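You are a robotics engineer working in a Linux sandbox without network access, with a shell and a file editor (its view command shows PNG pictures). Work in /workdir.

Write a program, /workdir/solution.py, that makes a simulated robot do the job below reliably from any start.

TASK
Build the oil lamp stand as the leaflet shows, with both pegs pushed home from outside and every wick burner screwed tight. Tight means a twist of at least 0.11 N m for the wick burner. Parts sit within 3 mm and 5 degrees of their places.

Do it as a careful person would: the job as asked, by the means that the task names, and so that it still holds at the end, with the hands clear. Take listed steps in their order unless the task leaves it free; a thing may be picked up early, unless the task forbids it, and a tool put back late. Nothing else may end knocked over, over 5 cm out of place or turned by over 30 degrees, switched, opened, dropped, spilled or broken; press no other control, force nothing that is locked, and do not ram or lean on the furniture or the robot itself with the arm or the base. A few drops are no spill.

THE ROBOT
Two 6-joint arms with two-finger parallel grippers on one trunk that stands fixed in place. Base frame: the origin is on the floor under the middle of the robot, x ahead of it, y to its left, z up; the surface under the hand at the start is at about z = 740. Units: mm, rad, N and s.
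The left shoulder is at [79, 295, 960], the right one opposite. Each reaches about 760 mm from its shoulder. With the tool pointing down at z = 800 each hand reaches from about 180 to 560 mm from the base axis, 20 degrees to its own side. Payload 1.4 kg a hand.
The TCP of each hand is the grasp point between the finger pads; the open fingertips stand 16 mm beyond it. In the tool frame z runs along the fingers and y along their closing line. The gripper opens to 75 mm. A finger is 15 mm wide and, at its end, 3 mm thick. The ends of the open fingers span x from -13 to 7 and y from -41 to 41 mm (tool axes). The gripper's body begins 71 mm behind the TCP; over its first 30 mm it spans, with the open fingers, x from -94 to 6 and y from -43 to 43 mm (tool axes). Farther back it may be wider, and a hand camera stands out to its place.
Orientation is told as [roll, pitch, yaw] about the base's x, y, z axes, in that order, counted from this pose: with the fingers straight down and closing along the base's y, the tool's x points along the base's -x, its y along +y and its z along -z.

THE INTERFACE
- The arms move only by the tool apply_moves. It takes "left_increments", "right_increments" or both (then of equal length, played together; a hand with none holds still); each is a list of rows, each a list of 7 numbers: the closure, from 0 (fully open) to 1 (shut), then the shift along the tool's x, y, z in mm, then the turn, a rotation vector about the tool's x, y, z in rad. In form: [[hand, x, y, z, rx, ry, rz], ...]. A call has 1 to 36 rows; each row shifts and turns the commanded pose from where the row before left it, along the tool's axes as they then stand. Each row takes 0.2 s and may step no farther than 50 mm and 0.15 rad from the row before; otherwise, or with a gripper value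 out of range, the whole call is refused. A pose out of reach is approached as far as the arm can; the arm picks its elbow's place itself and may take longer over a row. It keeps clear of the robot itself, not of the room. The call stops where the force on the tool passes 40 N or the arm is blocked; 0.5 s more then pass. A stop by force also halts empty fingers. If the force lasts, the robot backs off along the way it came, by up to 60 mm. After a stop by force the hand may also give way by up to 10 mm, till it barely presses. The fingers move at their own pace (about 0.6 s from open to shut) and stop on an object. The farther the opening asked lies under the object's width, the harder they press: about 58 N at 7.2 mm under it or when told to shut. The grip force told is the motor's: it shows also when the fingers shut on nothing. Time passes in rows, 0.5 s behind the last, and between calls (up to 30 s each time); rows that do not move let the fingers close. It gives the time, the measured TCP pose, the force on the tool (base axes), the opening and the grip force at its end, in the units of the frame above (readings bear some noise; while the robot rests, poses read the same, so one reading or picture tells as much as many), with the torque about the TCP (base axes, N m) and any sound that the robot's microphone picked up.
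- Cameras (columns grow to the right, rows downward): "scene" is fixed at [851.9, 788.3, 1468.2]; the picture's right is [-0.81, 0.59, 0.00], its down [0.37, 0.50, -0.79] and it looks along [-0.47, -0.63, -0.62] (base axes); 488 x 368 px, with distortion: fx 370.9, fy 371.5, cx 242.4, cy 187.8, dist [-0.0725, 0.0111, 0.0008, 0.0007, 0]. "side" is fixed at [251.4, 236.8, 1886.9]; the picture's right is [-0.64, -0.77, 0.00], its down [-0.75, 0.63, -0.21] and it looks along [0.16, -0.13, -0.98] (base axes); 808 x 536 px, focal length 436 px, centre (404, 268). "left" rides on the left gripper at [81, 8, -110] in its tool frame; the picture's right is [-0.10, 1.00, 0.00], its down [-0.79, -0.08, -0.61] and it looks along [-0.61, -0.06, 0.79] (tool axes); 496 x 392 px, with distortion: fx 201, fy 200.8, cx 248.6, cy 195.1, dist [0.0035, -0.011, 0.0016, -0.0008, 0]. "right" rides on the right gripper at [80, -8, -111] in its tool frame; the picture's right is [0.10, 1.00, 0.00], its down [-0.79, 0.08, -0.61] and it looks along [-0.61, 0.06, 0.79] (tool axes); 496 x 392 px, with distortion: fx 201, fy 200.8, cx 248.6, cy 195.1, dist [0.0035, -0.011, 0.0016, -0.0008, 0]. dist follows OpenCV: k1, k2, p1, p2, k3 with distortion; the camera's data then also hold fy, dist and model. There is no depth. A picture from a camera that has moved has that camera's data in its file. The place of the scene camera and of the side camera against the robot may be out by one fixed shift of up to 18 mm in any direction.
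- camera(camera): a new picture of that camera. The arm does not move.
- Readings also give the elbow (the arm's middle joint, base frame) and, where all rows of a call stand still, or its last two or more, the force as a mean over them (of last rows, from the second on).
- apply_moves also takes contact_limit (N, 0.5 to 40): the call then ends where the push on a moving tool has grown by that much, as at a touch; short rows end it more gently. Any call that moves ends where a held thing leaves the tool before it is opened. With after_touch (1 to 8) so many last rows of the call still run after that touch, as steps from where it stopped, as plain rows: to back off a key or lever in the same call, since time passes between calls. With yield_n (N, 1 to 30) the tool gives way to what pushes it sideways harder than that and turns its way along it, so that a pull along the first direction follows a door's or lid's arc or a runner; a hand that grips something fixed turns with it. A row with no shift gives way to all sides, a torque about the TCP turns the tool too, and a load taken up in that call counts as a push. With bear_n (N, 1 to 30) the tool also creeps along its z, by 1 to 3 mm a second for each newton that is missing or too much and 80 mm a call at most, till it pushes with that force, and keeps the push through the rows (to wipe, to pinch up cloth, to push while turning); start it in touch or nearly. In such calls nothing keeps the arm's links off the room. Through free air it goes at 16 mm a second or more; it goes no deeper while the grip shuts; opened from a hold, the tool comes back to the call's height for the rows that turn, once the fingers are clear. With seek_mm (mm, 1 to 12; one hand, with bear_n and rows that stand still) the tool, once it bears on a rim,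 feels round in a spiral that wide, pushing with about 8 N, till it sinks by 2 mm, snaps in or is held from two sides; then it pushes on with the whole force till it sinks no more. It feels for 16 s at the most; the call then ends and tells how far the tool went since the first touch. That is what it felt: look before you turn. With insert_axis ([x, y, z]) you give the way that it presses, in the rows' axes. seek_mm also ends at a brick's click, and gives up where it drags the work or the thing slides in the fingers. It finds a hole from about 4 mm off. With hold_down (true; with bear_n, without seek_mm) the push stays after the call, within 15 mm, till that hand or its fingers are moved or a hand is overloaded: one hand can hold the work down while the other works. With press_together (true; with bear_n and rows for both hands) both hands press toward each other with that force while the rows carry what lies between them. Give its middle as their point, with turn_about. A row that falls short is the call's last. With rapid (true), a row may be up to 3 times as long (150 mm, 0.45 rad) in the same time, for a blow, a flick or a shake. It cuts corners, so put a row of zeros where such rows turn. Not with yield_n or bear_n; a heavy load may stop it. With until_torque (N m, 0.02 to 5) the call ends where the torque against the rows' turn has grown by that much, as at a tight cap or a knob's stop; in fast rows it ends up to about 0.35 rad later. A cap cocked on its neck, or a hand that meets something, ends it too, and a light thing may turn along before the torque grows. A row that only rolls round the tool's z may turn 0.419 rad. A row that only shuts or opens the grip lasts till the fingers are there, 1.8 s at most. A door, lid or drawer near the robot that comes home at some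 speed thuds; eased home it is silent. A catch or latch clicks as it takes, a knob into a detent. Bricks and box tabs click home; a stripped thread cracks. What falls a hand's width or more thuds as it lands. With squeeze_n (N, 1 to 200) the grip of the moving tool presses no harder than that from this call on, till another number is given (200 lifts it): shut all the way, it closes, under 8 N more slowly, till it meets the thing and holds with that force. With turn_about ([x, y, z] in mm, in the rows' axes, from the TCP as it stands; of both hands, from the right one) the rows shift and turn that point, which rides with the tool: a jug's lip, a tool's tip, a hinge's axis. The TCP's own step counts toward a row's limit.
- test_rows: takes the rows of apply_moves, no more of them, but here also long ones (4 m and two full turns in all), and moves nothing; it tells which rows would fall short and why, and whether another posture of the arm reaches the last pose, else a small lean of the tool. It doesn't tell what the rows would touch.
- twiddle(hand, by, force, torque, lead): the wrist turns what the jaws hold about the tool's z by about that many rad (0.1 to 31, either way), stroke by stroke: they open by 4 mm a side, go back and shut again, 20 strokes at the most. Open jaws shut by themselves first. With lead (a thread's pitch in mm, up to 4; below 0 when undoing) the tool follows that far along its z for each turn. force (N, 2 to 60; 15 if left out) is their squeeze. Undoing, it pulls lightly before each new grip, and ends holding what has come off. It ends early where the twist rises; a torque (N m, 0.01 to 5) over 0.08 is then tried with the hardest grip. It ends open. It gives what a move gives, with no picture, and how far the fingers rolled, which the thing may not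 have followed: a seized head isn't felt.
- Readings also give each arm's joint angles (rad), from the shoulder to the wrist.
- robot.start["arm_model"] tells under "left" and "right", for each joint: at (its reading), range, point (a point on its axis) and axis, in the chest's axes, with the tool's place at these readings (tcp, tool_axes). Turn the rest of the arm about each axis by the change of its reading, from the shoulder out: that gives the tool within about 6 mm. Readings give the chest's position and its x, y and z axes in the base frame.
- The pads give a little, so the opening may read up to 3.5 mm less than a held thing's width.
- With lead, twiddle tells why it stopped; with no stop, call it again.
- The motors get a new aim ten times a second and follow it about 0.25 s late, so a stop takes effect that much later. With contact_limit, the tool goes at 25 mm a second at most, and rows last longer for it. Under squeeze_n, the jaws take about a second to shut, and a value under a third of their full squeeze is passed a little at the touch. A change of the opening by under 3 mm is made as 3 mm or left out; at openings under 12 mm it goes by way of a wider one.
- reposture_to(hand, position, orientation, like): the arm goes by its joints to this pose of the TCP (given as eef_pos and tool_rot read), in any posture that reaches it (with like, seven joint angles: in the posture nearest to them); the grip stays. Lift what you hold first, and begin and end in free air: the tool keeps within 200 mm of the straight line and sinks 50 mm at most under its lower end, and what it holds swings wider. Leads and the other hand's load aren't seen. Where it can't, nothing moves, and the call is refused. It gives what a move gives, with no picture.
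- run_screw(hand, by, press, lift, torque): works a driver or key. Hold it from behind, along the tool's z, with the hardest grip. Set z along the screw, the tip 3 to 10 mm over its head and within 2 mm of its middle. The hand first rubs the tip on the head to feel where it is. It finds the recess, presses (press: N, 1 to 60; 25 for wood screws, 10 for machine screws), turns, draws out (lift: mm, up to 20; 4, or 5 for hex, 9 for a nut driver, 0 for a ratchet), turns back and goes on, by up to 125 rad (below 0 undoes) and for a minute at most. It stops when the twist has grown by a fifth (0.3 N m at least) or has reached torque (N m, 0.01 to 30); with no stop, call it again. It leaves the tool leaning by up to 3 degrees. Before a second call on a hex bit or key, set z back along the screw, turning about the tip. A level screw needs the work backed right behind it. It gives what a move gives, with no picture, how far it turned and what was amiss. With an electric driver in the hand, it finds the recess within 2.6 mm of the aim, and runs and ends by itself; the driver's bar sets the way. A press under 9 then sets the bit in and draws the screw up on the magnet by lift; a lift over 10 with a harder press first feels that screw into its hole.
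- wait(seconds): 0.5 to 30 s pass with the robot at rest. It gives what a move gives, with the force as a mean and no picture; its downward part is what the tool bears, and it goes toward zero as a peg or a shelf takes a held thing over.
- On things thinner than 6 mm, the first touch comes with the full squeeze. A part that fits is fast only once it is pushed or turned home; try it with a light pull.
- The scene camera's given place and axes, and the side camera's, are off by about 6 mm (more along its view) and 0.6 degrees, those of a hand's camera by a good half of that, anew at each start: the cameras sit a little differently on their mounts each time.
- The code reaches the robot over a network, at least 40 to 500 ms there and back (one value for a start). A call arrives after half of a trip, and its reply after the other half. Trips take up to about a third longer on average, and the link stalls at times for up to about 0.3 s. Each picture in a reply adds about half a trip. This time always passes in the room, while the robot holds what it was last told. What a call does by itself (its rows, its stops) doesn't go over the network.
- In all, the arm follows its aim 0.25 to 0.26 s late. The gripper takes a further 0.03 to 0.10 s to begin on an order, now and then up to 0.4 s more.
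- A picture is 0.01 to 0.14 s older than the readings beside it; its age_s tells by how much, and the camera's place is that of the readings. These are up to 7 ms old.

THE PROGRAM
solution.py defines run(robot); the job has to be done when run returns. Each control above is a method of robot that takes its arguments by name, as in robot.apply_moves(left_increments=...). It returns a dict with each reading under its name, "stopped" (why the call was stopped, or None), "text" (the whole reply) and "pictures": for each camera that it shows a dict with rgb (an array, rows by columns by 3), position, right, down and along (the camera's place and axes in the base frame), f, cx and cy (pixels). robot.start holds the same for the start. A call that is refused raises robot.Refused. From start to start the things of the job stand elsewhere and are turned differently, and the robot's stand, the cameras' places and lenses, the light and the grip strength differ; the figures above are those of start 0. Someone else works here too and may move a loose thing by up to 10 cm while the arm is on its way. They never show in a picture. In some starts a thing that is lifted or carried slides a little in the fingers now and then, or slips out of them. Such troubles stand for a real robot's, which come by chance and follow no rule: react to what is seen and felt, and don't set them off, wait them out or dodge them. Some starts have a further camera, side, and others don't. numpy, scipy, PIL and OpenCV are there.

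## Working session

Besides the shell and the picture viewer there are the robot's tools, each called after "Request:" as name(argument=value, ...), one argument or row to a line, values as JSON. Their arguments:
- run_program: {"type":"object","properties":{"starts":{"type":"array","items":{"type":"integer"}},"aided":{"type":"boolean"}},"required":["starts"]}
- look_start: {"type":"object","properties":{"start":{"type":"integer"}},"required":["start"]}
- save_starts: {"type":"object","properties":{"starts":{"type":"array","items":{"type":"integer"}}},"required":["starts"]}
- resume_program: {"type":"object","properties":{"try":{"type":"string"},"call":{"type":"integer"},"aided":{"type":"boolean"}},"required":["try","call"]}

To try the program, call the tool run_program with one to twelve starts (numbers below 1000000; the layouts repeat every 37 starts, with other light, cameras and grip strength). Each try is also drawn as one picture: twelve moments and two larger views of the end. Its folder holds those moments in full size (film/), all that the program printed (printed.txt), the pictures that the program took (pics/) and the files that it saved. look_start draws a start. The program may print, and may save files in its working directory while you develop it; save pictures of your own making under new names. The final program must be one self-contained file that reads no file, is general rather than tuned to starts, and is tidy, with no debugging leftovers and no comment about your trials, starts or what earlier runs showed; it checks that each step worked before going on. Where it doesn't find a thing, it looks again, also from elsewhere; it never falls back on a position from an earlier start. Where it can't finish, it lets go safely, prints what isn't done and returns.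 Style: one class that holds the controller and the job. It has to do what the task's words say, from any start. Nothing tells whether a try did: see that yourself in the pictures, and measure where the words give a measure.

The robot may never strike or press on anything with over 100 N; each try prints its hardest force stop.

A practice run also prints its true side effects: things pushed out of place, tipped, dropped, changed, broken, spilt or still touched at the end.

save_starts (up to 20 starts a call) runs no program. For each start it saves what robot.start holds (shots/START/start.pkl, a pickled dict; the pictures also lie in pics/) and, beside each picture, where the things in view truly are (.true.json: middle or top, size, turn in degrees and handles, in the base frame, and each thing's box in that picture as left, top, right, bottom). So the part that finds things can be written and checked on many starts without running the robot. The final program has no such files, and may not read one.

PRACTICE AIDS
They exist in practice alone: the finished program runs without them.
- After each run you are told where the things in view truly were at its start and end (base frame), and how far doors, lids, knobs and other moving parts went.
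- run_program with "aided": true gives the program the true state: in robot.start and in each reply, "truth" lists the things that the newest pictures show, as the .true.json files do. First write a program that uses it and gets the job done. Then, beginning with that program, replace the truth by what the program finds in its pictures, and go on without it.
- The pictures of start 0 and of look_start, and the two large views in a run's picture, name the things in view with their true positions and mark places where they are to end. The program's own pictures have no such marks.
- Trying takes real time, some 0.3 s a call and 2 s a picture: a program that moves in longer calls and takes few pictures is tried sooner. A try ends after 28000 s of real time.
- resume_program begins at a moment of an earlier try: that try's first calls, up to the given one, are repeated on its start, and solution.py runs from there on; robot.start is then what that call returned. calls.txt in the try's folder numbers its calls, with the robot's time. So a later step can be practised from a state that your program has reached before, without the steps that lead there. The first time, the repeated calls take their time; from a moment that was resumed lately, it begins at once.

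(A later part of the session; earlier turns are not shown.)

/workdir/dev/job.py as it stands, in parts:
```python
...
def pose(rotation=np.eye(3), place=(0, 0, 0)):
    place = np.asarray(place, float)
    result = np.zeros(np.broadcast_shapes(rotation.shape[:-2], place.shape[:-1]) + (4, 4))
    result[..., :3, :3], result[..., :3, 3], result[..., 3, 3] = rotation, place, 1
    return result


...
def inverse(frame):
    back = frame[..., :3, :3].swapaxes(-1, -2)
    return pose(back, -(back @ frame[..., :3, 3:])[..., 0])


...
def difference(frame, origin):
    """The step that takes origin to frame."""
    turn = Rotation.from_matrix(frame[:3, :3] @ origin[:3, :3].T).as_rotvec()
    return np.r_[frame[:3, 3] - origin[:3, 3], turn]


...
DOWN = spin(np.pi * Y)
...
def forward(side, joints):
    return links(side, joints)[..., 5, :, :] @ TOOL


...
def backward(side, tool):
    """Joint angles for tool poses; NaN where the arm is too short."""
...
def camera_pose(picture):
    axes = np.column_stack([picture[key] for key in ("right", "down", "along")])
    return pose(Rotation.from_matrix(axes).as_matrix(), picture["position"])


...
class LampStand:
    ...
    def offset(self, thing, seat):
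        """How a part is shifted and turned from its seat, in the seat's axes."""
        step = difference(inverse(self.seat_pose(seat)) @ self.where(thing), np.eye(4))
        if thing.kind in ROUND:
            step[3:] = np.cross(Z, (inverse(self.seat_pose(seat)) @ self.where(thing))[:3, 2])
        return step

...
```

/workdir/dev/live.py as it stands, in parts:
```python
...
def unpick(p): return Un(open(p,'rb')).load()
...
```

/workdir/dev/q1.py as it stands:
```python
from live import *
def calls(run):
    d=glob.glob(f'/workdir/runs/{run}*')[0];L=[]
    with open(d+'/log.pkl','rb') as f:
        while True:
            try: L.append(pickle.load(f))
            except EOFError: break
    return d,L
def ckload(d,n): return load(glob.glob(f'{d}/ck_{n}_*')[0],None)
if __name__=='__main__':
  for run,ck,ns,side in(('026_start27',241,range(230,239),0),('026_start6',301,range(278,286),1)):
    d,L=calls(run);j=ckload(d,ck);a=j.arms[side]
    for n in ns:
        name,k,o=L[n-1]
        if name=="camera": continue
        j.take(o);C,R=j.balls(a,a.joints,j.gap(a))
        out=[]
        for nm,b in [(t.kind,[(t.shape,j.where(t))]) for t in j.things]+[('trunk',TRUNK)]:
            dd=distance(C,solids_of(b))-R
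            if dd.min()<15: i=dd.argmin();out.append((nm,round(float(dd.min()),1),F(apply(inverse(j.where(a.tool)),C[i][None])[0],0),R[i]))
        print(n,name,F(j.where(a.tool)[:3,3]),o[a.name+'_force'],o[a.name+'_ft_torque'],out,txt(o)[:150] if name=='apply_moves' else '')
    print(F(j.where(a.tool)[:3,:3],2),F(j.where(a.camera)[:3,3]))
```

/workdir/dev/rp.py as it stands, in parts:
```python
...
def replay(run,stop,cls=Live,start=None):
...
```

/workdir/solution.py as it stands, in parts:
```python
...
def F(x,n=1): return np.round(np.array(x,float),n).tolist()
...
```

```bash
cd /workdir && cat src/b_see.py
```

```text
# ---------------------------------------------------------------- pictures

# Hue range in degrees and least saturation of each material, counted from the table's colour.
COLOURS = {"walnut": (41, 72, 0.3), "beech": (26, 40, 0.42), "warm": (5, 72, 0.35),
           "yellow": (5, 27, 0.5), "green": (-78, -10, 0.25), "glass": (15, 65, 0.14)}


def camera_pose(picture):
    axes = np.column_stack([picture[key] for key in ("right", "down", "along")])
    return pose(Rotation.from_matrix(axes).as_matrix(), picture["position"])


def view_of(picture, frame):
    raw = picture["rgb"].astype(np.float32)
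    image, light = (cv2.GaussianBlur(each, (0, 0), 0.6) for each in (raw, (raw / 255) ** 1.7))
    logs = np.log(image + 10)
    return Record(frame=frame, image=image, light=light, size=np.array(image.shape[1::-1]), maps={},
                  focal=np.array([picture["f"], picture.get("fy", picture["f"])]),
                  centre=np.array([picture["cx"], picture["cy"]]),
                  lens=np.array(picture.get("dist", np.zeros(5)), float),
                  chroma=logs[..., ::2] - logs[..., 1:2],
                  covered=np.zeros(image.shape[:2], np.uint8))


def depth(view, points):
    return (points - view.frame[:3, 3]) @ view.frame[:3, 2]


def project(view, points):
    local = (points - view.frame[:3, 3]) @ view.frame[:3, :3]
    flat = local[..., :2] / np.maximum(local[..., 2:], 1e-3)
    flat /= np.maximum(np.abs(flat).max(-1, keepdims=True) / 8, 1)
    x, y = np.clip(flat[..., 0], -1.4, 1.4), np.clip(flat[..., 1], -1.1, 1.1)
    k1, k2, p1, p2, k3 = view.lens
    square = x * x + y * y
    flat *= (1 + square * (k1 + square * (k2 + square * k3)))[..., None]
    flat += np.stack([2 * p1 * x * y + p2 * (square + 2 * x * x),
                      2 * p2 * x * y + p1 * (square + 2 * y * y)], -1)
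    return flat * view.focal + view.centre


def on_level(view, pixels, height):
    """Where the rays of these pixels meet a level plane."""
    matrix = np.diag([*view.focal, 1.0])
    matrix[:2, 2] = view.centre
    flat = cv2.undistortPoints(np.reshape(pixels, (-1, 1, 2)).astype(float), matrix, view.lens)[:, 0]
    rays = np.column_stack([flat, np.ones(len(flat))]) @ view.frame[:3, :3].T
    return view.frame[:3, 3] + rays * (height - view.frame[2, 3]) / np.minimum(rays[:, 2:], -1e-3)


def read(image, pixels):
    grid = np.asarray(pixels, np.float32).reshape(len(pixels), -1, 2)
    values = cv2.remap(image, grid, None, cv2.INTER_LINEAR, borderMode=cv2.BORDER_REPLICATE)
    return values.reshape(pixels.shape[:-1] + image.shape[2:])


def in_sight(view, points):
    pixels = project(view, points)
    inside = (depth(view, points) > 30) & ((pixels > 4) & (pixels < view.size - 5)).all(-1)
    columns, rows = np.clip(np.rint(pixels), 0, view.size - 1).astype(int).T
    return inside & (view.covered[rows, columns] == 0)


def fill(mask, pixels):
    cv2.fillPoly(mask, [np.rint(pixels * 8).astype(np.int32)], 1, shift=3)


def widened(mask, pixels):
    return cv2.dilate(mask, cv2.getStructuringElement(cv2.MORPH_ELLIPSE, (2 * pixels + 1,) * 2))


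def likeness(view, colour):
    """For each pixel, how well it matches a material, from 0 to 1."""
    if colour not in view.maps:
        red, blue = (view.chroma - view.table).transpose(2, 0, 1)
        if colour == "black":
            match = ramp(view.image.mean(2), 100, 50) * ramp(np.hypot(red - 0.17, blue + 0.19), 0.22, 0.12)
        elif colour == "cloth":
            shade = 0.08 * ramp(view.image.mean(2), 70, 45)
            match = ramp(cv2.blur(np.hypot(red, blue) - shade, (3, 3)), 0.17, 0.09)
        else:
            low, high, least = COLOURS[colour]
            hue = np.degrees(np.arctan2(red, -blue))
            match = (ramp(hue, low - 4, low + 2) * ramp(hue, high + 4, high - 2)
                     * ramp(np.hypot(red, blue), 0.7 * least, 1.3 * least))
        view.maps[colour] = match.astype(np.float32)
    return view.maps[colour]


def edge_tensor(view, blur):
    if blur not in view.maps:
        image = cv2.GaussianBlur(view.image, (0, 0), blur)
        across, down = (cv2.Sobel(image, -1, *order) * (blur + 1) / 8 for order in ((1, 0), (0, 1)))
        view.maps[blur] = np.dstack([(across ** 2).sum(2), (across * down).sum(2), (down ** 2).sum(2)])
    return view.maps[blur]


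def edge_samples(view, form, frame, blockers, spacing=2.5):
    """Evenly spaced points on the edges that a shape at this pose shows to the camera."""
    eye = view.frame[:3, 3]
    rows = visible_edges(form, apply(inverse(frame), eye[None])[0])
    points = apply(frame, rows[:, :3])
    sunk = points[:, 2] < TABLE + CLOTH
    points[sunk, 2] = TABLE + CLOTH
    pixels = project(view, points)
    along, out = (project(view, points + 0.2 * rows[:, at:at + 3] @ frame[:3, :3].T) - pixels
                  for at in (3, 6))
    normals = unit(along) @ [[0, 1], [-1, 0]]
    normals *= np.where((out * normals).sum(1) < 0, -1, 1)[:, None]
    steps = np.cumsum(np.minimum(np.linalg.norm(along, axis=1) * 10 / spacing, 1))
    spaced = np.diff(np.floor(steps), prepend=0) > 0
    keep = np.flatnonzero(spaced & in_sight(view, points))
    if form.colour != "glass":
        spaced[keep] = ~hidden(points[keep], eye, solids_of([(form, frame)]))
        keep = keep[spaced[keep]]
    keep = keep[~hidden(points[keep], eye, blockers)]
    points = points[keep]
    slopes = np.stack([(project(view, points + 0.1 * axis) - pixels[keep]) * 10 for axis in (X, Y, Z)], -1)
    return Record(count=len(keep), share=len(keep) / max(spaced.sum(), 1), pixels=pixels[keep],
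                  normals=normals[keep], sort=rows[keep, 9], weight=np.where(sunk[keep], 0.4, 1.0),
                  motion=np.concatenate([slopes, np.cross((points - frame[:3, 3])[:, None], slopes)], -1))


def search(view, form, frame, covariance, blockers, random):
    """The step, within this uncertainty, that best lays a shape over the picture."""
    values, vectors = np.linalg.eigh(covariance)
    root, step = vectors * np.sqrt(np.maximum(values, 0)), np.zeros(6)
    samples = edge_samples(view, form, frame, blockers)
    if samples.count < 8:
        return step
    pick = np.unique(np.linspace(0, samples.count - 1, 90).astype(int))
    motion, normals, sort = samples.motion[pick] @ root, samples.normals[pick], samples.sort[pick]
    values, vectors = np.linalg.eigh(np.einsum("nia,nib->ab", motion, motion) / len(pick))
    sizes = np.sqrt(np.maximum(values, 1e-9))
    if sizes.max() < 1:
        return step
    motion, colour = (motion @ vectors).reshape(-1, 6), likeness(view, form.colour)
    squares = np.column_stack([normals[:, 0] ** 2, 2 * normals.prod(1), normals[:, 1] ** 2])
    pool = random.normal(size=(int(np.clip(25 * np.maximum(sizes, 1).prod(), 150, 1500)), 6))
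    pool *= np.minimum(sizes, 1.3)
    pool[0], grain = 0, max(sizes.max() / 3, 1.0)
    while True:
        pixels = samples.pixels[pick] + (pool @ motion.T).reshape(len(pool), -1, 2)
        probe = np.clip(grain, 2, 5) * normals
        contrast = (read(colour, pixels - probe) - read(colour, pixels + probe)) * (sort == OUTLINE)
        tensor = read(edge_tensor(view, 1.0 if grain < 2 else 2.0), pixels)
        strength = np.sqrt(np.maximum((tensor * squares).sum(2), 0))
        score = (0.7 * contrast + strength / (strength + 12)).mean(1) - 0.006 * (pool ** 2).sum(1)
        best = pool[np.argsort(-score)[:12]]
        if grain < 0.8:
            return root @ vectors @ best[0]
        noise = random.normal(size=(240, 6)) * np.minimum(grain / sizes, 0.6 * np.minimum(sizes, 1))
        pool, grain = np.concatenate([best, np.tile(best, (20, 1)) + noise]), grain / 1.8


def find_edges(view, samples, colour, reach):
    """For each sample, the offset of the best edge along its normal, and that edge's weight."""
    offsets = np.arange(-reach - 2, reach + 3)
    normals = samples.normals[:, None]
    pixels = samples.pixels[:, None] + offsets[:, None] * normals
    bands = pixels + np.arange(-1, 2)[:, None, None, None] * normals @ [[0, 1], [-1, 0]]
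    change, light = (profile[:, 2:] - profile[:, :-2]
                     for profile in (read(image, bands).mean(0) for image in (view.image, view.light)))
    size, light = np.linalg.norm(change, axis=2)[:, 1:-1], np.linalg.norm(light, axis=2)
    match = read(likeness(view, colour), pixels)
    sort = samples.sort[:, None]
    favour = np.where(sort == OUTLINE, np.clip(0.6 + match[:, :-4] - match[:, 4:], 0.2, 1.3),
                      np.where((sort == RIM) & (change.sum(2)[:, 1:-1] > 0), 0.1, 1))
    crest = (light[:, 1:-1] >= light[:, :-2]) & (light[:, 1:-1] > light[:, 2:]) & (size > 5)
    score = crest * favour * size / (size + 15) * np.exp(-(offsets[2:-2] / reach) ** 2)
    rows, best = np.arange(samples.count), score.argmax(1)
    before, peak, after = (light[rows, best + k] for k in range(3))
    offset = offsets[2 + best] + 0.5 * (before - after) / np.minimum(before - 2 * peak + after, -1e-9)
    weight = (size / (size + 15) * np.minimum(favour * 1.7, 1))[rows, best]
    return np.where(score[rows, best] > 0, offset, reach), weight * (score[rows, best] > 0)


def fit(view, form, frame, covariance, blockers, random):
    """Fits a shape near a pose. Gives the step found, in information form, and its support."""
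    step = search(view, form, frame, covariance, blockers, random)
    step += search(view, form, nudged(frame, step), covariance / 25, blockers, random)
    for reach in (3, 2):
        samples = edge_samples(view, form, nudged(frame, step), blockers)
        if samples.count < 8:
            return None
        offsets, weights = find_edges(view, samples, form.colour, reach)
        slopes = np.einsum("ni,nia->na", samples.normals, samples.motion)
        wanted = offsets + slopes @ step
        swell = (samples.sort != CREASE) * 1.0  # blur may fatten a shape
        misses = offsets
        for scale in (reach / 2,) * 3 + (reach / 3,) * 3:
            trust = 1.5 * weights * samples.weight / (1 + (misses / scale) ** 2) ** 2
            trust /= 1 + samples.count / 200
            fat = swell * trust / (swell ** 2 @ trust + 12)
            weighted = slopes.T * trust - np.outer(slopes.T @ fat, swell * trust)
            information, pull = weighted @ slopes, weighted @ wanted
            step = covariance @ np.linalg.solve(np.eye(6) + information @ covariance, pull)
            misses = wanted - slopes @ step
            misses -= swell * (fat @ misses)
    hits = ramp(np.abs(misses), 1.3, 0.7) * ramp(weights, 0.15, 0.45)
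    counts = np.where(samples.sort == CREASE, 0.3, 1.0) * samples.weight
    inside = (samples.pixels - 2 * samples.normals)[None, samples.sort == OUTLINE]
    colour, bare = (read(likeness(view, name), inside).mean() if inside.size else 0.5
                    for name in (form.colour, "cloth"))
    facing = counts * unit(slopes[:, :3] @ frame[:3, :3]).T ** 2  # how far each edge faces each axis
    return Record(step=step, information=information, pull=pull, count=samples.count,
                  share=samples.share, support=hits @ counts / counts.sum(),
                  weakest=((facing @ hits + 2) / (facing.sum(1) + 2)).min(),
                  colour=colour, bare=bare,
                  error=np.sqrt(hits @ misses ** 2 / max(hits.sum(), 1)))


def silhouette(view, bodies):
    mask = np.zeros_like(view.covered)
    for form, frame in bodies:
        for corners in (apply(frame, hull) for hull in form.hulls):
            if depth(view, corners).max() > 30:
                fill(mask, cv2.convexHull(np.float32(project(view, corners)))[:, 0])
    return mask


def centroid(mask):
    moments = cv2.moments(mask, True)
    return np.array([moments["m10"], moments["m01"]]) / max(moments["m00"], 1)


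def backdrop(view, known):
    """The wide stretches of a picture that show neither the table nor a known part."""
    foreign = np.uint8((likeness(view, "cloth") < 0.5) & (known == 0)) | view.covered
    core = cv2.distanceTransform(foreign, cv2.DIST_L2, 3) > 35
    return np.uint8(cv2.distanceTransform(np.uint8(~core), cv2.DIST_L2, 3) < 36)


def patches(view, colour, ignored):
    """Masks of the patches of one colour that border on the table."""
    match = np.uint8(ndimage.binary_fill_holes(likeness(view, colour) > 0.5)) & (1 - ignored)
    count, labels, stats, _ = cv2.connectedComponentsWithStats(
        cv2.morphologyEx(match, cv2.MORPH_OPEN, np.ones((3, 3), np.uint8)))
    for label in np.flatnonzero(stats[1:, 4] >= 50) + 1:
        patch = np.uint8(labels == label)
        border = (widened(patch, 5) > widened(patch, 3)) & (ignored == 0)
        opaque = np.median(np.hypot(*(view.chroma[patch > 0] - view.table).T)) > 0.55
        if border.any() and likeness(view, "cloth")[border].mean() > 0.25 and not (colour == "glass" and opaque):
            yield patch


def propose(view, kind, patch, ignored, level):
    """The resting poses in which a part best covers a patch, each with its overlap."""
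    form, counted, area, result = SHAPES[kind], 1 - ignored, cv2.countNonZero(patch), []
    flat = on_level(view, np.argwhere(patch)[::1 + area // 300, ::-1], level + 10)[:, :2]
    along = np.linalg.eigh(np.cov(flat.T))[1][:, 1]
    for family in RESTS[kind]:
        family = spin(np.arctan2(along[1], along[0]) * Z) @ family
        height = level + apply(family[0], form.solids[:1, :3])[0, 2]
        place = aim = on_level(view, centroid(patch), height)[0] * [1, 1, 0] + level * Z
        if aim[0] < 140 or abs(aim[1]) > 800 or np.linalg.norm((aim - shoulder(np.sign(aim[1])))[:2]) > 770:
            continue
        scored = []
        for rest, _ in itertools.product(family, range(3 if len(family) < 3 or area > 3000 else 2)):
            mask = silhouette(view, [(form, shift(place) @ rest)]) & counted
            size, common = cv2.countNonZero(mask), cv2.countNonZero(mask & patch)
            if not scored and not area / 4 < size < area * 4:
                break
            scored.append((common / (size + area - common), shift(place) @ rest))
            place = place + (aim - on_level(view, centroid(mask if size else patch), height)[0]) * [1, 1, 0]
        result += sorted(scored, key=lambda each: each[0])[-1:]
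    return result


# ---------------------------------------------------------------- what else stands on the table

CELL, CORNER = 8.0, np.array([120, -800, TABLE])
CELLS = CORNER + CELL * np.moveaxis(np.indices((100, 200, 36)), 0, -1).astype(np.float32)


def carve(views, bodies):
    """Which cells show table, and how high something unknown can stand on each of them."""
    free = np.zeros(CELLS.shape[:3], bool)
    lit, foreign, top = np.zeros((3, *CELLS.shape[:2]), np.uint8)
    for view in views:
        known = widened(silhouette(view, bodies), 3) | view.covered
        cloth = cv2.erode(view.cloth & (1 - view.covered), np.ones((3, 3), np.uint8))
        classes = cloth * (1 + view.bright) + 3 * (1 - (view.cloth | known))
        pixels = np.float32(project(view, CELLS.reshape(len(CELLS), -1, 3)))
        seen = cv2.remap(classes, pixels, None, cv2.INTER_NEAREST).reshape(free.shape)
        seen *= depth(view, CELLS) > 30
        free |= (seen == 1) | (seen == 2)
        lit += seen[..., 0] == 2
        foreign += seen[..., 0] == 3
    labels = ndimage.label(ndimage.binary_opening(free[..., 0], iterations=2))[0]
    widest = np.argwhere((labels == np.bincount(labels[labels > 0]).argmax())
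                         & ndimage.binary_opening(lit, iterations=2))
    fill(top, cv2.convexHull(widest[:, ::-1].copy())[:, 0])
    heights = np.where(free.any(2), free.argmax(2), free.shape[2]) * CELL
    unknown = (foreign >= 2) & (heights > 0) & ndimage.binary_erosion(top, iterations=3)
    return top, heights * ndimage.binary_opening(unknown, np.ones((3, 3)))


def sample(grid, points):
    cells = ((points - CORNER) / CELL).T[:grid.ndim]
    return ndimage.map_coordinates(grid, cells, order=1, cval=99)
```

```bash
cd /workdir && grep -v "  look\| CK \|^  \+File\|^    \|^numpy\|^$" runs/035_start174/ev.txt | head -60; cat dev/j1.py; ./py dev/j1.py 035_start174 left 125 145
```

```text
  10   21.9   relax l follow [-5.0, 3.0, 14.0, -5.0, -14.0, -11.0]
  35   22.8   LOSE post[703.0, 410.0, 740.0] weed
  35   68.8 map [161   0]
  35   68.8 survey 19 missing []
  35   68.8 RESCUE
  35   68.8 MOVE yellow[713.0, -34.0, 740.0] right -> stop [385.0, -510.0, 740.0] w 18 tilt 56 56
  43  111.0   shut [16.6] [18]
  45  113.1   relax r follow [-2.0, -34.0, -1.0, -6.0, -1.0, 1.0]
  52  126.5   WITNESS yellow [-0.8, -1.0, 3.5, 1.2, -2.5, -1.5]
  53  129.8   relax r follow [-8.0, 10.0, -15.0, 13.0, -10.0, 10.0]
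  60  140.2   relax r release [-4.0, 20.0, 11.0, 5.0, -13.0, -8.0]
  63  145.2 MOVE post[716.0, 396.0, 740.0] left -> seat [547.0, 181.0, 748.0] w 24 tilt 50 50
  67  164.1   relax l follow [4.0, 28.0, -26.0, 23.0, 9.0, 15.0]
  74  175.6   shut [23.4] [24]
  76  177.5   relax l follow [0.0, -31.0, -19.0, 0.0, -2.0, 1.0]
  79  186.2   relax l follow [3.0, 20.0, 9.0, -25.0, 15.0, 12.0]
  82  189.5   relax l follow [5.0, 20.0, 18.0, -26.0, 11.0, 11.0]
  84  191.7   relax l follow [3.0, -22.0, 17.0, -28.0, 10.0, 2.0]
  98  209.1   tap rim 22 [-1.6, 0.1, 23.8] [0.4, -2.3, 12.7, -0.5, 0.1, -0.2] up 0
 100  212.3   sink -3.0 0 [-0.2, 0.4, 14.2, -0.2, 0.1, -0.1] [-1.0, 0.8, -1.0, -0.1, 0.1, 0.1] [-1.9, 0.2, 5.3]
 101  214.0   relax l release [-0.0, 20.0, 10.0, -15.0, -3.0, -4.0]
 104  218.5   confirm post [-0.2, 0.7, 0.1, -0.2, 0.2, 0.4] [-0.1, 0.1, 0.1, -0.0, 0.1, 0.1]
 104  218.5 MOVE post[710.0, -99.0, 740.0] left -> seat [589.0, -172.0, 748.0] w 22 tilt 70 70
 112  243.0   shut [21.6] [22]
 114  245.3   relax l follow [2.0, -4.0, -48.0, 23.0, -5.0, 3.0]
 117  253.5   relax l follow [7.0, 23.0, -25.0, 6.0, -20.0, -11.0]
 121  259.0   relax l follow [0.0, -27.0, -20.0, 42.0, -14.0, 15.0]
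 123  261.5   relax l follow [5.0, 5.0, 7.0, -3.0, -15.0, 12.0]
 125  264.1   relax l follow [8.0, 15.0, 21.0, -12.0, -2.0, 3.0]
 129  269.2   relax l follow [7.0, -38.0, -6.0, -9.0, -3.0, 14.0]
 131  271.8   relax l follow [7.0, 11.0, 0.0, -1.0, -14.0, 13.0]
 135  277.3   relax l follow [2.0, -46.0, 29.0, -34.0, -18.0, 10.0]
 138  280.8   relax l follow [2.0, 12.0, -4.0, 4.0, -17.0, -9.0]
 141  285.4   tap rim 22 [-0.7, -2.7, 25.8] [2.6, -0.3, 20.0, -0.2, -1.1, -0.6] up 0
 143  287.6   sink 26 0 [5.1, -2.6, 22.8, -0.5, -1.5, -1.0] [6.6, 1.9, 55.9, 0.7, -2.2, -1.0] [-5.0, 3.2, -0.6]
 144  287.6 SETBACK IndexError index -9223372036854775808 is out of bounds for axis 0 with size 392 advance>carry_out>insert>enter>align>check_load>view>note_table>in_sight
 144  287.6 Traceback (most recent call last):
IndexError: index -9223372036854775808 is out of bounds for axis 0 with size 392
 144  287.6 RECOVER
 144  287.6   relax l let_go [2.0, nan, nan, nan, -1.0, 1.0]
 144  287.6 SETBACK LinAlgError SVD did not converge recover>let_go>relax
 144  287.6 Traceback (most recent call last):
 144  287.6 RECOVER
 144  287.6   relax l let_go [1.0, nan, nan, nan, -3.0, 1.0]
 144  287.6 SETBACK LinAlgError SVD did not converge recover>let_go>relax
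 144  287.6 Traceback (most recent call last):
 144  287.6 RECOVER
 144  287.6   relax l let_go [1.0, nan, nan, nan, -3.0, 1.0]
 144  287.6 SETBACK LinAlgError SVD did not converge recover>let_go>relax
 144  287.6 Traceback (most recent call last):
 144  287.6 RECOVER
 144  287.6   relax l let_go [1.0, nan, nan, nan, -3.0, 1.0]
 144  287.6 SETBACK LinAlgError SVD did not converge recover>let_go>relax
 144  287.6 Traceback (most recent call last):
 144  287.6 RECOVER
 144  287.6   relax l let_go [1.0, nan, nan, nan, -3.0, 1.0]
 144  287.6 SETBACK LinAlgError SVD did not converge recover>let_go>relax
 144  287.6 Traceback (most recent call last):
 144  287.6 RECOVER
 144  287.6   relax l let_go [1.0, nan, nan, nan, -3.0, 1.0]
from q1 import *
d,L=calls(sys.argv[1]);side=sys.argv[2];lo,hi=map(int,sys.argv[3:5])
sg=1 if side=='left' else -1;C=None;p=None
def P(pos,rot): return pose(Rotation.from_euler('xyz',rot).as_matrix(),pos)@DOWN
for i,(n,k,o) in enumerate(L[:hi],1):
    if n=='camera': continue
    M=P(o[side+'_eef_pos'],o[side+'_tool_rot']);q=np.delete(o[side+'_joint angles'],2);R=[]
    if C is None or (o['stopped'] and side in o['stopped']): C=M
    elif n=='reposture_to' and k['hand']==side: C=P(k['position'],k['orientation'])
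    elif n=='apply_moves':
        R=k.get(side+'_increments',[])
        for r in R: C=C@shift(r[1:4])@spin(r[4:])
    if i>=lo: print(i,n[:5],len(R),'dq',F((q-p)*1e3,0),'cmd-q',F((backward(sg,C)-q)*1e3,0),'dx',F((M-M0)[:3,3]),o[side+'_force'],round(o[side+'_joint angles'][2],3))
    p=q;M0=M
print(F(q,2))
125 apply 5 dq [-4.0, 47.0, 30.0, -43.0, -14.0, 10.0] cmd-q [8.0, 15.0, 20.0, -11.0, -2.0, 2.0] dx [-2.8, 1.4, -35.8] [2.9, -0.5, 3.2] 0.0
126 repos 0 dq [0.0, -3.0, 0.0, 3.0, 0.0, 0.0] cmd-q [1.0, 4.0, -8.0, -1.0, -2.0, 1.0] dx [0.6, 0.4, 2.0] [-0.2, 1.0, -0.5] 0.0
128 apply 7 dq [2.0, -2.0, 8.0, -3.0, 7.0, -8.0] cmd-q [6.0, -44.0, 20.0, -27.0, 9.0, -1.0] dx [-0.1, -0.1, -1.9] [6.1, -2.9, -2.2] 0.0
129 apply 3 dq [0.0, -12.0, 30.0, -20.0, 2.0, 3.0] cmd-q [7.0, -38.0, -6.0, -9.0, -3.0, 14.0] dx [-1.0, 0.2, -2.0] [8.4, -4.4, -2.6] 0.0
130 repos 0 dq [-2.0, -4.0, 16.0, -10.0, 0.0, 2.0] cmd-q [3.0, 1.0, -21.0, 9.0, -2.0, 1.0] dx [0.1, 1.1, -2.2] [-3.5, 2.4, -0.5] 0.0
131 apply 5 dq [2.0, 21.0, -63.0, 47.0, 0.0, -4.0] cmd-q [7.0, 11.0, 0.0, -1.0, -14.0, 13.0] dx [0.3, -1.7, 5.0] [-7.0, 4.0, 0.6] 0.0
132 repos 0 dq [0.0, 21.0, -19.0, 0.0, 0.0, 0.0] cmd-q [1.0, -24.0, 14.0, -1.0, -2.0, 3.0] dx [1.1, 0.0, -6.4] [7.1, -4.6, -2.5] 0.0
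133 apply 6 dq [0.0, -31.0, 52.0, -26.0, 2.0, 2.0] cmd-q [7.0, -45.0, 9.0, -19.0, -17.0, 14.0] dx [-1.1, 0.1, 4.1] [7.1, -4.3, -2.4] 0.0
135 apply 6 dq [0.0, -6.0, -19.0, 7.0, -5.0, 11.0] cmd-q [1.0, -44.0, 26.0, -31.0, -19.0, 9.0] dx [1.0, -0.5, 9.4] [7.9, -4.7, -1.0] 0.0
136 repos 0 dq [0.0, -3.0, 14.0, -4.0, 0.0, 1.0] cmd-q [1.0, -0.0, -23.0, 7.0, -3.0, 2.0] dx [-0.8, 0.3, -2.7] [5.0, -1.9, -1.0] 0.0
137 apply 3 dq [2.0, -2.0, 12.0, -12.0, -2.0, -1.0] cmd-q [5.0, -38.0, 1.0, -14.0, -17.0, -8.0] dx [-1.2, -1.1, -0.9] [8.4, -4.3, -1.5] 0.0
138 apply 3 dq [-4.0, 18.0, -35.0, 26.0, 0.0, 0.0] cmd-q [2.0, 12.0, -4.0, 4.0, -17.0, -9.0] dx [1.1, 1.7, -2.7] [-6.0, 4.6, -0.1] 0.0
139 repos 0 dq [2.0, 14.0, -12.0, 9.0, -2.0, 3.0] cmd-q [-1.0, -19.0, 2.0, -7.0, -1.0, 0.0] dx [-1.1, -0.2, -4.8] [5.5, -3.7, -0.7] 0.0
140 apply 5 dq [2.0, -34.0, 40.0, -21.0, -2.0, 0.0] cmd-q [5.0, -36.0, 3.0, -25.0, -5.0, -12.0] dx [-1.5, -1.4, 9.4] [7.0, -3.8, -2.5] 0.0
141 apply 6 dq [-4.0, 16.0, 11.0, -51.0, -19.0, 5.0] cmd-q [3.0, 26.0, 11.0, -5.0, 29.0, -20.0] dx [1.3, -1.2, -5.9] [2.1, -0.2, 4.4] 0.0
143 apply 4 dq [0.0, 9.0, -138.0, 107.0, -3.0, 0.0] cmd-q [3.0, -25.0, 53.0, -51.0, -3.0, 6.0] dx [3.0, -1.3, 34.2] [-5.0, 3.2, -0.6] 0.0
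[0.55, 1.37, 0.39, 0.23, 0.69, -0.32]
```

```bash
cd /workdir && cat > dev/w1.py <<'E'
from rp import *
class P(Live):
    def note_joints(s,a,j):
        if a.side>0 and s.robot.i>=136: print(s.robot.i,'note',sys._getframe(1).f_code.co_name,F(j,4),'told',np.delete(s.reading['left_joint angles'],2))
        super().note_joints(a,j)
    def send(s,aims,**o):
        if s.robot.i>=136:
            for a,p in aims: print(s.robot.i,'send from',F(a.aim,3),'q',F(a.joints,3),'\n',np.round(p,3),'\n lead',np.round(a.lead*1e3), 'cmd z',F(forward(1,np.vstack([a.aim,p]))[:,2,3]))
        return super().send(aims,**o)
j=replay('035_start174',144,P)
a=j.arms[0];print(a.offset.value,a.give.value,a.play.value)
E
./py dev/w1.py 2>&1 | tail -70
```

```text
/workdir/dev/job.py:557: RuntimeWarning: invalid value encountered in cast
  cv2.fillPoly(mask, [np.rint(pixels * 8).astype(np.int32)], 1, shift=3)
/workdir/dev/job.py:552: RuntimeWarning: invalid value encountered in cast
  columns, rows = np.clip(np.rint(pixels), 0, view.size - 1).astype(int).T
numpy/linalg/_linalg.py:2431: RuntimeWarning: invalid value encountered in det
  r = _umath_linalg.det(a, signature=signature)
136 note take [0.5546, 1.3533, 0.5054, 0.1692, 0.7161, -0.3319] told [ 0.56  1.35  0.51  0.17  0.72 -0.33]
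136 send from [0.556, 1.351, 0.485, 0.176, 0.713, -0.33] q [0.555, 1.353, 0.505, 0.169, 0.716, -0.332] 
 [[ 0.56  1.31  0.52  0.14  0.7  -0.34]
 [ 0.56  1.31  0.52  0.14  0.7  -0.34]
 [ 0.56  1.31  0.52  0.14  0.7  -0.34]] 
 lead [[ -3. -40. -27. -21. -14.  -4.]
 [  6.  29.  13.  22.   9.  12.]] cmd z [891.3, 908.3, 909.2, 909.2]
137 note take [0.557, 1.349, 0.52, 0.157, 0.714, -0.333] told [ 0.56  1.35  0.52  0.16  0.71 -0.33]
137 send from [0.562, 1.311, 0.521, 0.143, 0.697, -0.341] q [0.557, 1.349, 0.52, 0.157, 0.714, -0.333] 
 [[ 0.56  1.36  0.49  0.18  0.7  -0.34]
 [ 0.56  1.38  0.48  0.19  0.7  -0.34]
 [ 0.56  1.38  0.48  0.19  0.7  -0.34]] 
 lead [[ -3. -39. -28. -18. -15.  -6.]
 [  6.  29.   8.  23.   8.  12.]] cmd z [909.2, 882.4, 873.2, 873.2]
138 note take [0.553, 1.367, 0.485, 0.183, 0.714, -0.333] told [ 0.55  1.37  0.48  0.18  0.71 -0.33]
139 note take [0.555, 1.381, 0.473, 0.192, 0.712, -0.33] told [ 0.56  1.38  0.47  0.19  0.71 -0.33]
139 send from [0.554, 1.362, 0.475, 0.185, 0.711, -0.33] q [0.555, 1.381, 0.473, 0.192, 0.712, -0.33] 
 [[ 0.56  1.34  0.49  0.17  0.71 -0.34]
 [ 0.56  1.33  0.5   0.16  0.71 -0.34]
 [ 0.56  1.32  0.51  0.15  0.71 -0.34]
 [ 0.56  1.31  0.52  0.15  0.7  -0.34]
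 [ 0.56  1.31  0.52  0.15  0.7  -0.34]] 
 lead [[ -3. -39. -28. -18. -15.  -6.]
 [  6.  29.   8.  23.   8.  12.]] cmd z [886.5, 900.9, 904.2, 907.9, 909.6, 909.6]
140 note take [0.5567, 1.346, 0.5158, 0.1687, 0.7098, -0.3299] told [ 0.56  1.35  0.51  0.17  0.71 -0.33]
140 send from [0.562, 1.311, 0.516, 0.146, 0.705, -0.342] q [0.557, 1.346, 0.516, 0.169, 0.71, -0.33] 
 [[ 0.56  1.38  0.52  0.14  0.71 -0.34]
 [ 0.56  1.38  0.53  0.14  0.71 -0.34]
 [ 0.56  1.38  0.53  0.13  0.72 -0.34]
 [ 0.56  1.39  0.53  0.12  0.72 -0.34]
 [ 0.56  1.39  0.54  0.12  0.72 -0.34]
 [ 0.56  1.39  0.54  0.12  0.72 -0.34]] 
 lead [[ -3. -37. -29. -20. -15.  -8.]
 [  5.  29.   5.  22.   8.  11.]] cmd z [909.6, 863.7, 861.1, 857.9, 855.4, 854.4, 854.4]
141 note take [0.553, 1.363, 0.524, 0.12, 0.691, -0.325] told [ 0.55  1.36  0.52  0.12  0.69 -0.33]
142 note view [0.5546, 1.3863, 0.4753, 0.1431, 0.6878, -0.3204] told [ 0.55  1.36  0.52  0.12  0.69 -0.33]
142 note view [0.5546, 1.3863, 0.4753, 0.1431, 0.6878, -0.3204] told [ 0.55  1.36  0.52  0.12  0.69 -0.33]
142 send from [0.556, 1.389, 0.535, 0.115, 0.72, -0.345] q [0.555, 1.386, 0.475, 0.143, 0.688, -0.32] 
 [[ 0.56  1.36  0.45  0.17  0.69 -0.32]
 [ 0.56  1.35  0.44  0.17  0.69 -0.32]
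 [ 0.56  1.35  0.44  0.18  0.69 -0.32]
 [ 0.56  1.35  0.44  0.18  0.69 -0.32]] 
 lead [[ -3. -37. -29. -20. -15.  -8.]
 [  5.  29.   5.  22.   8.  11.]] cmd z [854.4, 900.5, 913.4, 914.2, 914.2]
143 note take [0.553, 1.372, 0.386, 0.227, 0.688, -0.325] told [ 0.55  1.37  0.39  0.23  0.69 -0.33]
144 note view [0.5533, nan, nan, nan, 0.6855, -0.3203] told [ 0.55  1.37  0.39  0.23  0.69 -0.33]
Setback: index -9223372036854775808 is out of bounds for axis 0 with size 392
Setback: SVD did not converge
Setback: SVD did not converge
Setback: SVD did not converge
Setback: SVD did not converge
Setback: SVD did not converge
Setback: SVD did not converge
Setback: SVD did not converge
Setback: SVD did not converge
Setback: SVD did not converge
Setback: SVD did not converge
Setback: SVD did not converge
[ 0.01 -0.   -0.01  0.05  0.05 -0.04] [ 0.   -0.01  0.   -0.03 -0.    0.  ] [nan nan nan nan nan nan]
```

```bash
cd /workdir && cat dev/q1.py | head -30; cat > dev/w2.py <<'E'
from q1 import *
d,L=calls('035_start174')
n,k,o=L[141];print(n,k,{a:(b if a!='pictures' else {c:{x:y for x,y in e.items()} for c,e in b.items()}) for a,b in o.items()})
n,k,o=L[140];print(n,{a:b for a,b in o.items()})
E
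./py dev/w2.py
```

```text
from live import *
def calls(run):
    d=glob.glob(f'/workdir/runs/{run}*')[0];L=[]
    with open(d+'/log.pkl','rb') as f:
        while True:
            try: L.append(pickle.load(f))
            except EOFError: break
    return d,L
def ckload(d,n): return load(glob.glob(f'{d}/ck_{n}_*')[0],None)
if __name__=='__main__':
  for run,ck,ns,side in(('026_start27',241,range(230,239),0),('026_start6',301,range(278,286),1)):
    d,L=calls(run);j=ckload(d,ck);a=j.arms[side]
    for n in ns:
        name,k,o=L[n-1]
        if name=="camera": continue
        j.take(o);C,R=j.balls(a,a.joints,j.gap(a))
        out=[]
        for nm,b in [(t.kind,[(t.shape,j.where(t))]) for t in j.things]+[('trunk',TRUNK)]:
            dd=distance(C,solids_of(b))-R
            if dd.min()<15: i=dd.argmin();out.append((nm,round(float(dd.min()),1),F(apply(inverse(j.where(a.tool)),C[i][None])[0],0),R[i]))
        print(n,name,F(j.where(a.tool)[:3,3]),o[a.name+'_force'],o[a.name+'_ft_torque'],out,txt(o)[:150] if name=='apply_moves' else '')
    print(F(j.where(a.tool)[:3,:3],2),F(j.where(a.camera)[:3,3]))
camera {'camera': 'left'} {'stopped': None, 'text': 'taken', 'taken': '', 'pictures': {'left': {'position': array([574.9, -34. , 830.2]), 'right': array([1.  , 0.07, 0.07]), 'down': array([-0.09,  0.37,  0.92]), 'along': array([ 0.04, -0.93,  0.37]), 'f': 201.0, 'cx': 248.6, 'cy': 195.1, 'fy': 200.8, 'dist': array([ 0.  , -0.01,  0.  , -0.  ,  0.  ]), 'model': 'radial', 'age_s': 0.021}}}
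apply_moves {'stopped': None, 'text': "clock: 285.4\nleft_eef_pos: [580.2, -161.8, 877.1]\nleft_tool_rot: [-0.072, -1.297, -1.407]\nleft_force: [2.1, -0.2, 4.4]\nleft_ft_torque: [0.25, 0.26, 0.1]\nleft_finger_gap: 21.8\nleft_finger_force: 34.0\nleft_joint angles: [0.553, 1.363, 0.0, 0.524, 0.12, 0.691, -0.325]\nleft_elbow: [297.0, 154.1, 1013.9]\nright_eef_pos: [289.8, -434.2, 1011.6]\nright_tool_rot: [-0.003, -0.199, -0.211]\nright_force: [1.1, -1.5, -0.6]\nright_ft_torque: [-0.01, -0.01, -0.04]\nright_finger_gap: 74.9\nright_finger_force: 0.1\nright_joint angles: [-0.515, -0.033, 0.0, 1.716, 1.267, 1.515, -0.298]\nright_elbow: [69.9, -306.0, 1224.0]\nleft joints allow a turn about the tool's z of: [1.745, -0.175]\nchest position: [0.1, 0.0, 960.0]\nchest axes: [[1.0, 0.0, 0.0002], [0.0, 1.0, -0.0001], [-0.0002, 0.0001, 1.0]]", 'clock': 285.4, 'left_eef_pos': [580.2, -161.8, 877.1], 'left_tool_rot': [-0.072, -1.297, -1.407], 'left_force': [2.1, -0.2, 4.4], 'left_ft_torque': [0.25, 0.26, 0.1], 'left_finger_gap': 21.8, 'left_finger_force': 34.0, 'left_joint angles': [0.553, 1.363, 0.0, 0.524, 0.12, 0.691, -0.325], 'left_elbow': [297.0, 154.1, 1013.9], 'right_eef_pos': [289.8, -434.2, 1011.6], 'right_tool_rot': [-0.003, -0.199, -0.211], 'right_force': [1.1, -1.5, -0.6], 'right_ft_torque': [-0.01, -0.01, -0.04], 'right_finger_gap': 74.9, 'right_finger_force': 0.1, 'right_joint angles': [-0.515, -0.033, 0.0, 1.716, 1.267, 1.515, -0.298], 'right_elbow': [69.9, -306.0, 1224.0], "left joints allow a turn about the tool's z of": [1.745, -0.175], 'chest position': [0.1, 0.0, 960.0], 'chest axes': [[1.0, 0.0, 0.0002], [0.0, 1.0, -0.0001], [-0.0002, 0.0001, 1.0]], 'pictures': {}}
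```

```bash
cd /workdir && cat > dev/w2.py <<'E'
from q1 import *
def P(o,s): return pose(Rotation.from_euler('xyz',o[s+'_tool_rot']).as_matrix(),o[s+'_eef_pos'])@DOWN
for run in sorted(glob.glob('runs/035*')):
    d,L=calls(run[5:]);ck=sorted(glob.glob(d+'/ck_*'))[0];j=unpick(ck)
    for a in j['arms']:
        s=a.name;last=None;R=[];Q=[];T=[]
        for n,k,o in L:
            if n=='camera':
                if k['camera']==s and last:
                    c=camera_pose(o['pictures'][s])@inverse(a.mount)
                    R.append(difference(inverse(P(last,s))@c,np.eye(4)));q=np.delete(last[s+'_joint angles'],2)
                    Q.append(backward(a.side,c)-q)
            elif s+'_eef_pos' in o:
                last=o;q=np.delete(last[s+'_joint angles'],2);T.append(difference(inverse(forward(a.side,q))@P(o,s),np.eye(4)))
        R=np.array(R)*[1,1,1,1e3,1e3,1e3];Q=np.array(Q)*1e3;T=np.array(T)*[1,1,1,1e3,1e3,1e3]
        print(run[5:],s[0],len(R),'med',F(np.median(R,0)),'mad',F(1.48*np.median(abs(R-np.median(R,0)),0)),'| told->pose',F(np.median(T,0)),F(T.std(0)),'| q',F(np.nanmax(abs(Q),0),0))
E
./py dev/w2.py
```

```text
035_start149 l 173 med [0.2, -0.0, 0.0, -0.4, -0.1, -0.8] mad [0.3, 0.6, 0.2, 0.8, 0.9, 0.9] | told->pose [0.0, 0.0, 0.0, -0.1, 0.1, -0.2] [0.3, 0.2, 0.2, 1.0, 1.2, 1.0] | q [5.0, 5.0, 7.0, 8.0, 4.0, 7.0]
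035_start149 r 137 med [-0.3, 0.3, -0.2, -0.1, -0.0, 0.6] mad [0.2, 0.2, 0.2, 0.7, 0.8, 0.9] | told->pose [0.0, 0.0, 0.0, -0.0, 0.2, 0.1] [0.2, 0.2, 0.2, 0.9, 1.1, 1.0] | q [3.0, 8.0, 10.0, 9.0, 3.0, 4.0]
035_start157 l 197 med [-0.5, -0.3, -0.2, -0.4, -0.5, 0.3] mad [0.4, 0.3, 0.3, 1.2, 0.8, 0.8] | told->pose [0.0, 0.0, 0.0, -0.1, -0.0, -0.0] [0.3, 0.2, 0.3, 1.0, 1.0, 1.0] | q [3.0, 8.0, 15.0, 15.0, 3.0, 11.0]
035_start157 r 124 med [-0.1, 0.2, -0.1, -0.6, 0.0, -0.3] mad [0.2, 0.2, 0.2, 0.8, 1.1, 0.7] | told->pose [-0.1, 0.1, 0.1, -0.0, 0.3, 0.0] [0.3, 0.3, 0.3, 1.0, 1.0, 1.0] | q [2.0, 4.0, 6.0, 5.0, 3.0, 3.0]
035_start159 l 170 med [-0.3, -0.0, -0.0, 0.6, -0.4, -0.9] mad [0.4, 0.6, 0.2, 0.8, 0.8, 0.8] | told->pose [-0.0, -0.0, -0.0, 0.0, -0.1, -0.0] [0.2, 0.2, 0.2, 1.0, 1.0, 1.0] | q [4.0, 4.0, 11.0, 6.0, 4.0, 4.0]
035_start159 r 123 med [0.2, -0.0, -0.0, 1.2, -0.2, 1.1] mad [0.2, 0.2, 0.2, 0.7, 0.7, 0.7] | told->pose [-0.0, -0.0, 0.1, 0.4, -0.1, 0.2] [0.2, 0.2, 0.2, 0.9, 1.0, 0.9] | q [2.0, 7.0, 8.0, 6.0, 3.0, 4.0]
035_start160 l 184 med [-0.3, 0.1, 0.0, 0.3, 0.2, -0.1] mad [0.6, 0.3, 0.2, 1.0, 0.8, 0.7] | told->pose [-0.0, 0.0, -0.0, -0.1, 0.1, 0.2] [0.3, 0.2, 0.2, 1.0, 1.0, 1.1] | q [4.0, 8.0, 13.0, 7.0, 3.0, 6.0]
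035_start160 r 144 med [-0.0, 0.0, 0.4, -1.0, -0.4, -0.3] mad [0.3, 0.2, 0.2, 0.9, 1.0, 0.7] | told->pose [-0.0, 0.0, 0.0, -0.1, -0.2, -0.3] [0.2, 0.2, 0.2, 0.9, 1.1, 0.9] | q [3.0, 3.0, 4.0, 4.0, 3.0, 3.0]
035_start161 l 126 med [-0.3, -0.5, -0.2, -0.2, -0.0, -0.1] mad [0.4, 0.7, 0.2, 2.5, 1.3, 0.9] | told->pose [0.1, 0.1, 0.0, 0.0, -0.1, -0.1] [0.2, 0.2, 0.3, 0.9, 1.0, 1.0] | q [4.0, 6.0, 12.0, 8.0, 5.0, 5.0]
035_start161 r 180 med [-0.0, 0.0, -0.1, -2.0, -3.0, 0.5] mad [0.2, 0.2, 0.2, 1.2, 2.0, 0.8] | told->pose [-0.0, 0.0, -0.0, -0.0, 0.1, -0.0] [0.3, 0.3, 0.2, 1.0, 1.1, 1.0] | q [4.0, 4.0, 6.0, 8.0, 7.0, 4.0]
035_start162 l 180 med [-0.1, 0.3, 0.2, -0.1, 1.7, -1.1] mad [0.7, 0.6, 0.3, 1.0, 0.8, 0.9] | told->pose [0.0, -0.0, -0.0, 0.1, -0.1, 0.1] [0.3, 0.3, 0.2, 1.1, 1.1, 1.0] | q [8.0, 13.0, 25.0, 12.0, 8.0, 7.0]
035_start162 r 130 med [-0.1, -0.3, -0.0, 1.2, 0.2, 0.3] mad [0.2, 0.2, 0.2, 0.8, 0.9, 0.8] | told->pose [-0.0, -0.0, -0.0, -0.0, -0.0, 0.1] [0.3, 0.2, 0.3, 1.0, 1.0, 1.0] | q [3.0, 5.0, 11.0, 6.0, 3.0, 3.0]
035_start164 l 179 med [0.1, 0.2, -0.4, 0.8, 0.6, 0.2] mad [0.5, 0.2, 0.2, 1.1, 0.9, 0.8] | told->pose [-0.0, -0.0, 0.0, -0.1, 0.2, -0.2] [0.3, 0.3, 0.2, 1.0, 1.0, 1.0] | q [5.0, 7.0, 13.0, 9.0, 4.0, 5.0]
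035_start164 r 168 med [-0.4, 0.2, -0.3, 0.2, -0.6, 0.9] mad [0.3, 0.2, 0.2, 0.8, 1.1, 0.7] | told->pose [-0.0, 0.0, -0.0, 0.0, 0.1, -0.1] [0.3, 0.2, 0.2, 0.9, 1.1, 1.0] | q [3.0, 3.0, 7.0, 5.0, 3.0, 5.0]
035_start165 l 200 med [-0.0, -0.5, 0.0, -0.1, 0.6, -0.4] mad [0.4, 0.7, 0.2, 1.1, 0.9, 0.9] | told->pose [0.0, -0.0, -0.0, 0.0, 0.2, -0.1] [0.3, 0.3, 0.2, 1.0, 1.1, 1.0] | q [6.0, 8.0, 13.0, 9.0, 8.0, 6.0]
035_start165 r 125 med [0.0, 0.1, 0.2, 0.3, 0.2, -0.4] mad [0.3, 0.3, 0.2, 1.0, 1.0, 0.8] | told->pose [0.1, -0.0, 0.1, -0.1, 0.1, 0.7] [0.2, 0.2, 0.2, 1.0, 1.3, 1.0] | q [2.0, 5.0, 5.0, 8.0, 5.0, 6.0]
035_start167 l 122 med [-0.1, 0.2, 0.1, -0.6, -1.3, -0.5] mad [0.3, 0.5, 0.3, 0.8, 0.8, 0.8] | told->pose [-0.1, 0.0, -0.0, -0.2, -0.5, 0.4] [0.3, 0.2, 0.3, 0.9, 1.1, 1.1] | q [4.0, 8.0, 13.0, 9.0, 3.0, 5.0]
035_start167 r 192 med [-0.0, 0.4, -0.0, -0.3, -0.2, -1.3] mad [0.2, 0.3, 0.2, 1.0, 0.8, 1.0] | told->pose [-0.0, 0.0, 0.0, 0.0, -0.0, -0.1] [0.3, 0.2, 0.2, 0.9, 1.1, 1.2] | q [3.0, 4.0, 5.0, 4.0, 2.0, 5.0]
035_start170 l 257 med [0.0, -0.2, 0.2, -1.3, 0.1, -1.3] mad [0.8, 0.5, 0.3, 0.7, 0.9, 0.9] | told->pose [0.0, 0.0, 0.0, 0.1, -0.1, -0.0] [0.3, 0.2, 0.2, 1.0, 1.1, 1.0] | q [6.0, 9.0, 21.0, 11.0, 3.0, 5.0]
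035_start170 r 183 med [0.2, -0.1, 0.0, 1.3, -0.3, -0.1] mad [0.3, 0.2, 0.2, 0.9, 0.8, 0.9] | told->pose [-0.0, -0.0, -0.0, -0.0, -0.1, -0.0] [0.3, 0.2, 0.2, 1.0, 1.1, 1.0] | q [2.0, 4.0, 8.0, 7.0, 2.0, 4.0]
035_start174 l 28 med [-0.6, -0.1, 0.6, 1.8, -1.0, 0.0] mad [0.4, 0.4, 0.6, 1.5, 1.1, 1.2] | told->pose [0.1, 0.1, 0.0, -0.0, -0.0, -0.2] [0.4, 0.3, 0.2, 1.1, 1.0, 0.8] | q [2.0, 31.0, 65.0, 33.0, 4.0, 5.0]
035_start174 r 18 med [-0.3, -0.1, 0.2, 0.3, -1.3, -0.2] mad [0.2, 0.2, 0.1, 2.0, 0.8, 1.3] | told->pose [0.0, 0.1, -0.0, -0.7, -0.1, -0.3] [0.3, 0.3, 0.2, 1.2, 1.0, 0.8] | q [2.0, 1.0, 3.0, 3.0, 4.0, 4.0]
035_start183 l 149 med [0.0, -0.0, 0.2, -0.0, -0.6, -0.4] mad [0.4, 0.5, 0.2, 0.9, 1.3, 1.0] | told->pose [0.0, -0.0, 0.1, 0.1, 0.3, 0.1] [0.3, 0.3, 0.3, 1.0, 1.2, 1.1] | q [5.0, 9.0, 7.0, 5.0, 3.0, 5.0]
035_start183 r 164 med [-0.3, 0.1, 0.0, -0.2, -1.0, -0.4] mad [0.3, 0.2, 0.1, 1.0, 0.9, 0.8] | told->pose [0.0, -0.0, 0.0, 0.0, -0.1, 0.2] [0.3, 0.2, 0.3, 0.9, 1.1, 0.9] | q [2.0, 3.0, 5.0, 8.0, 3.0, 2.0]
```

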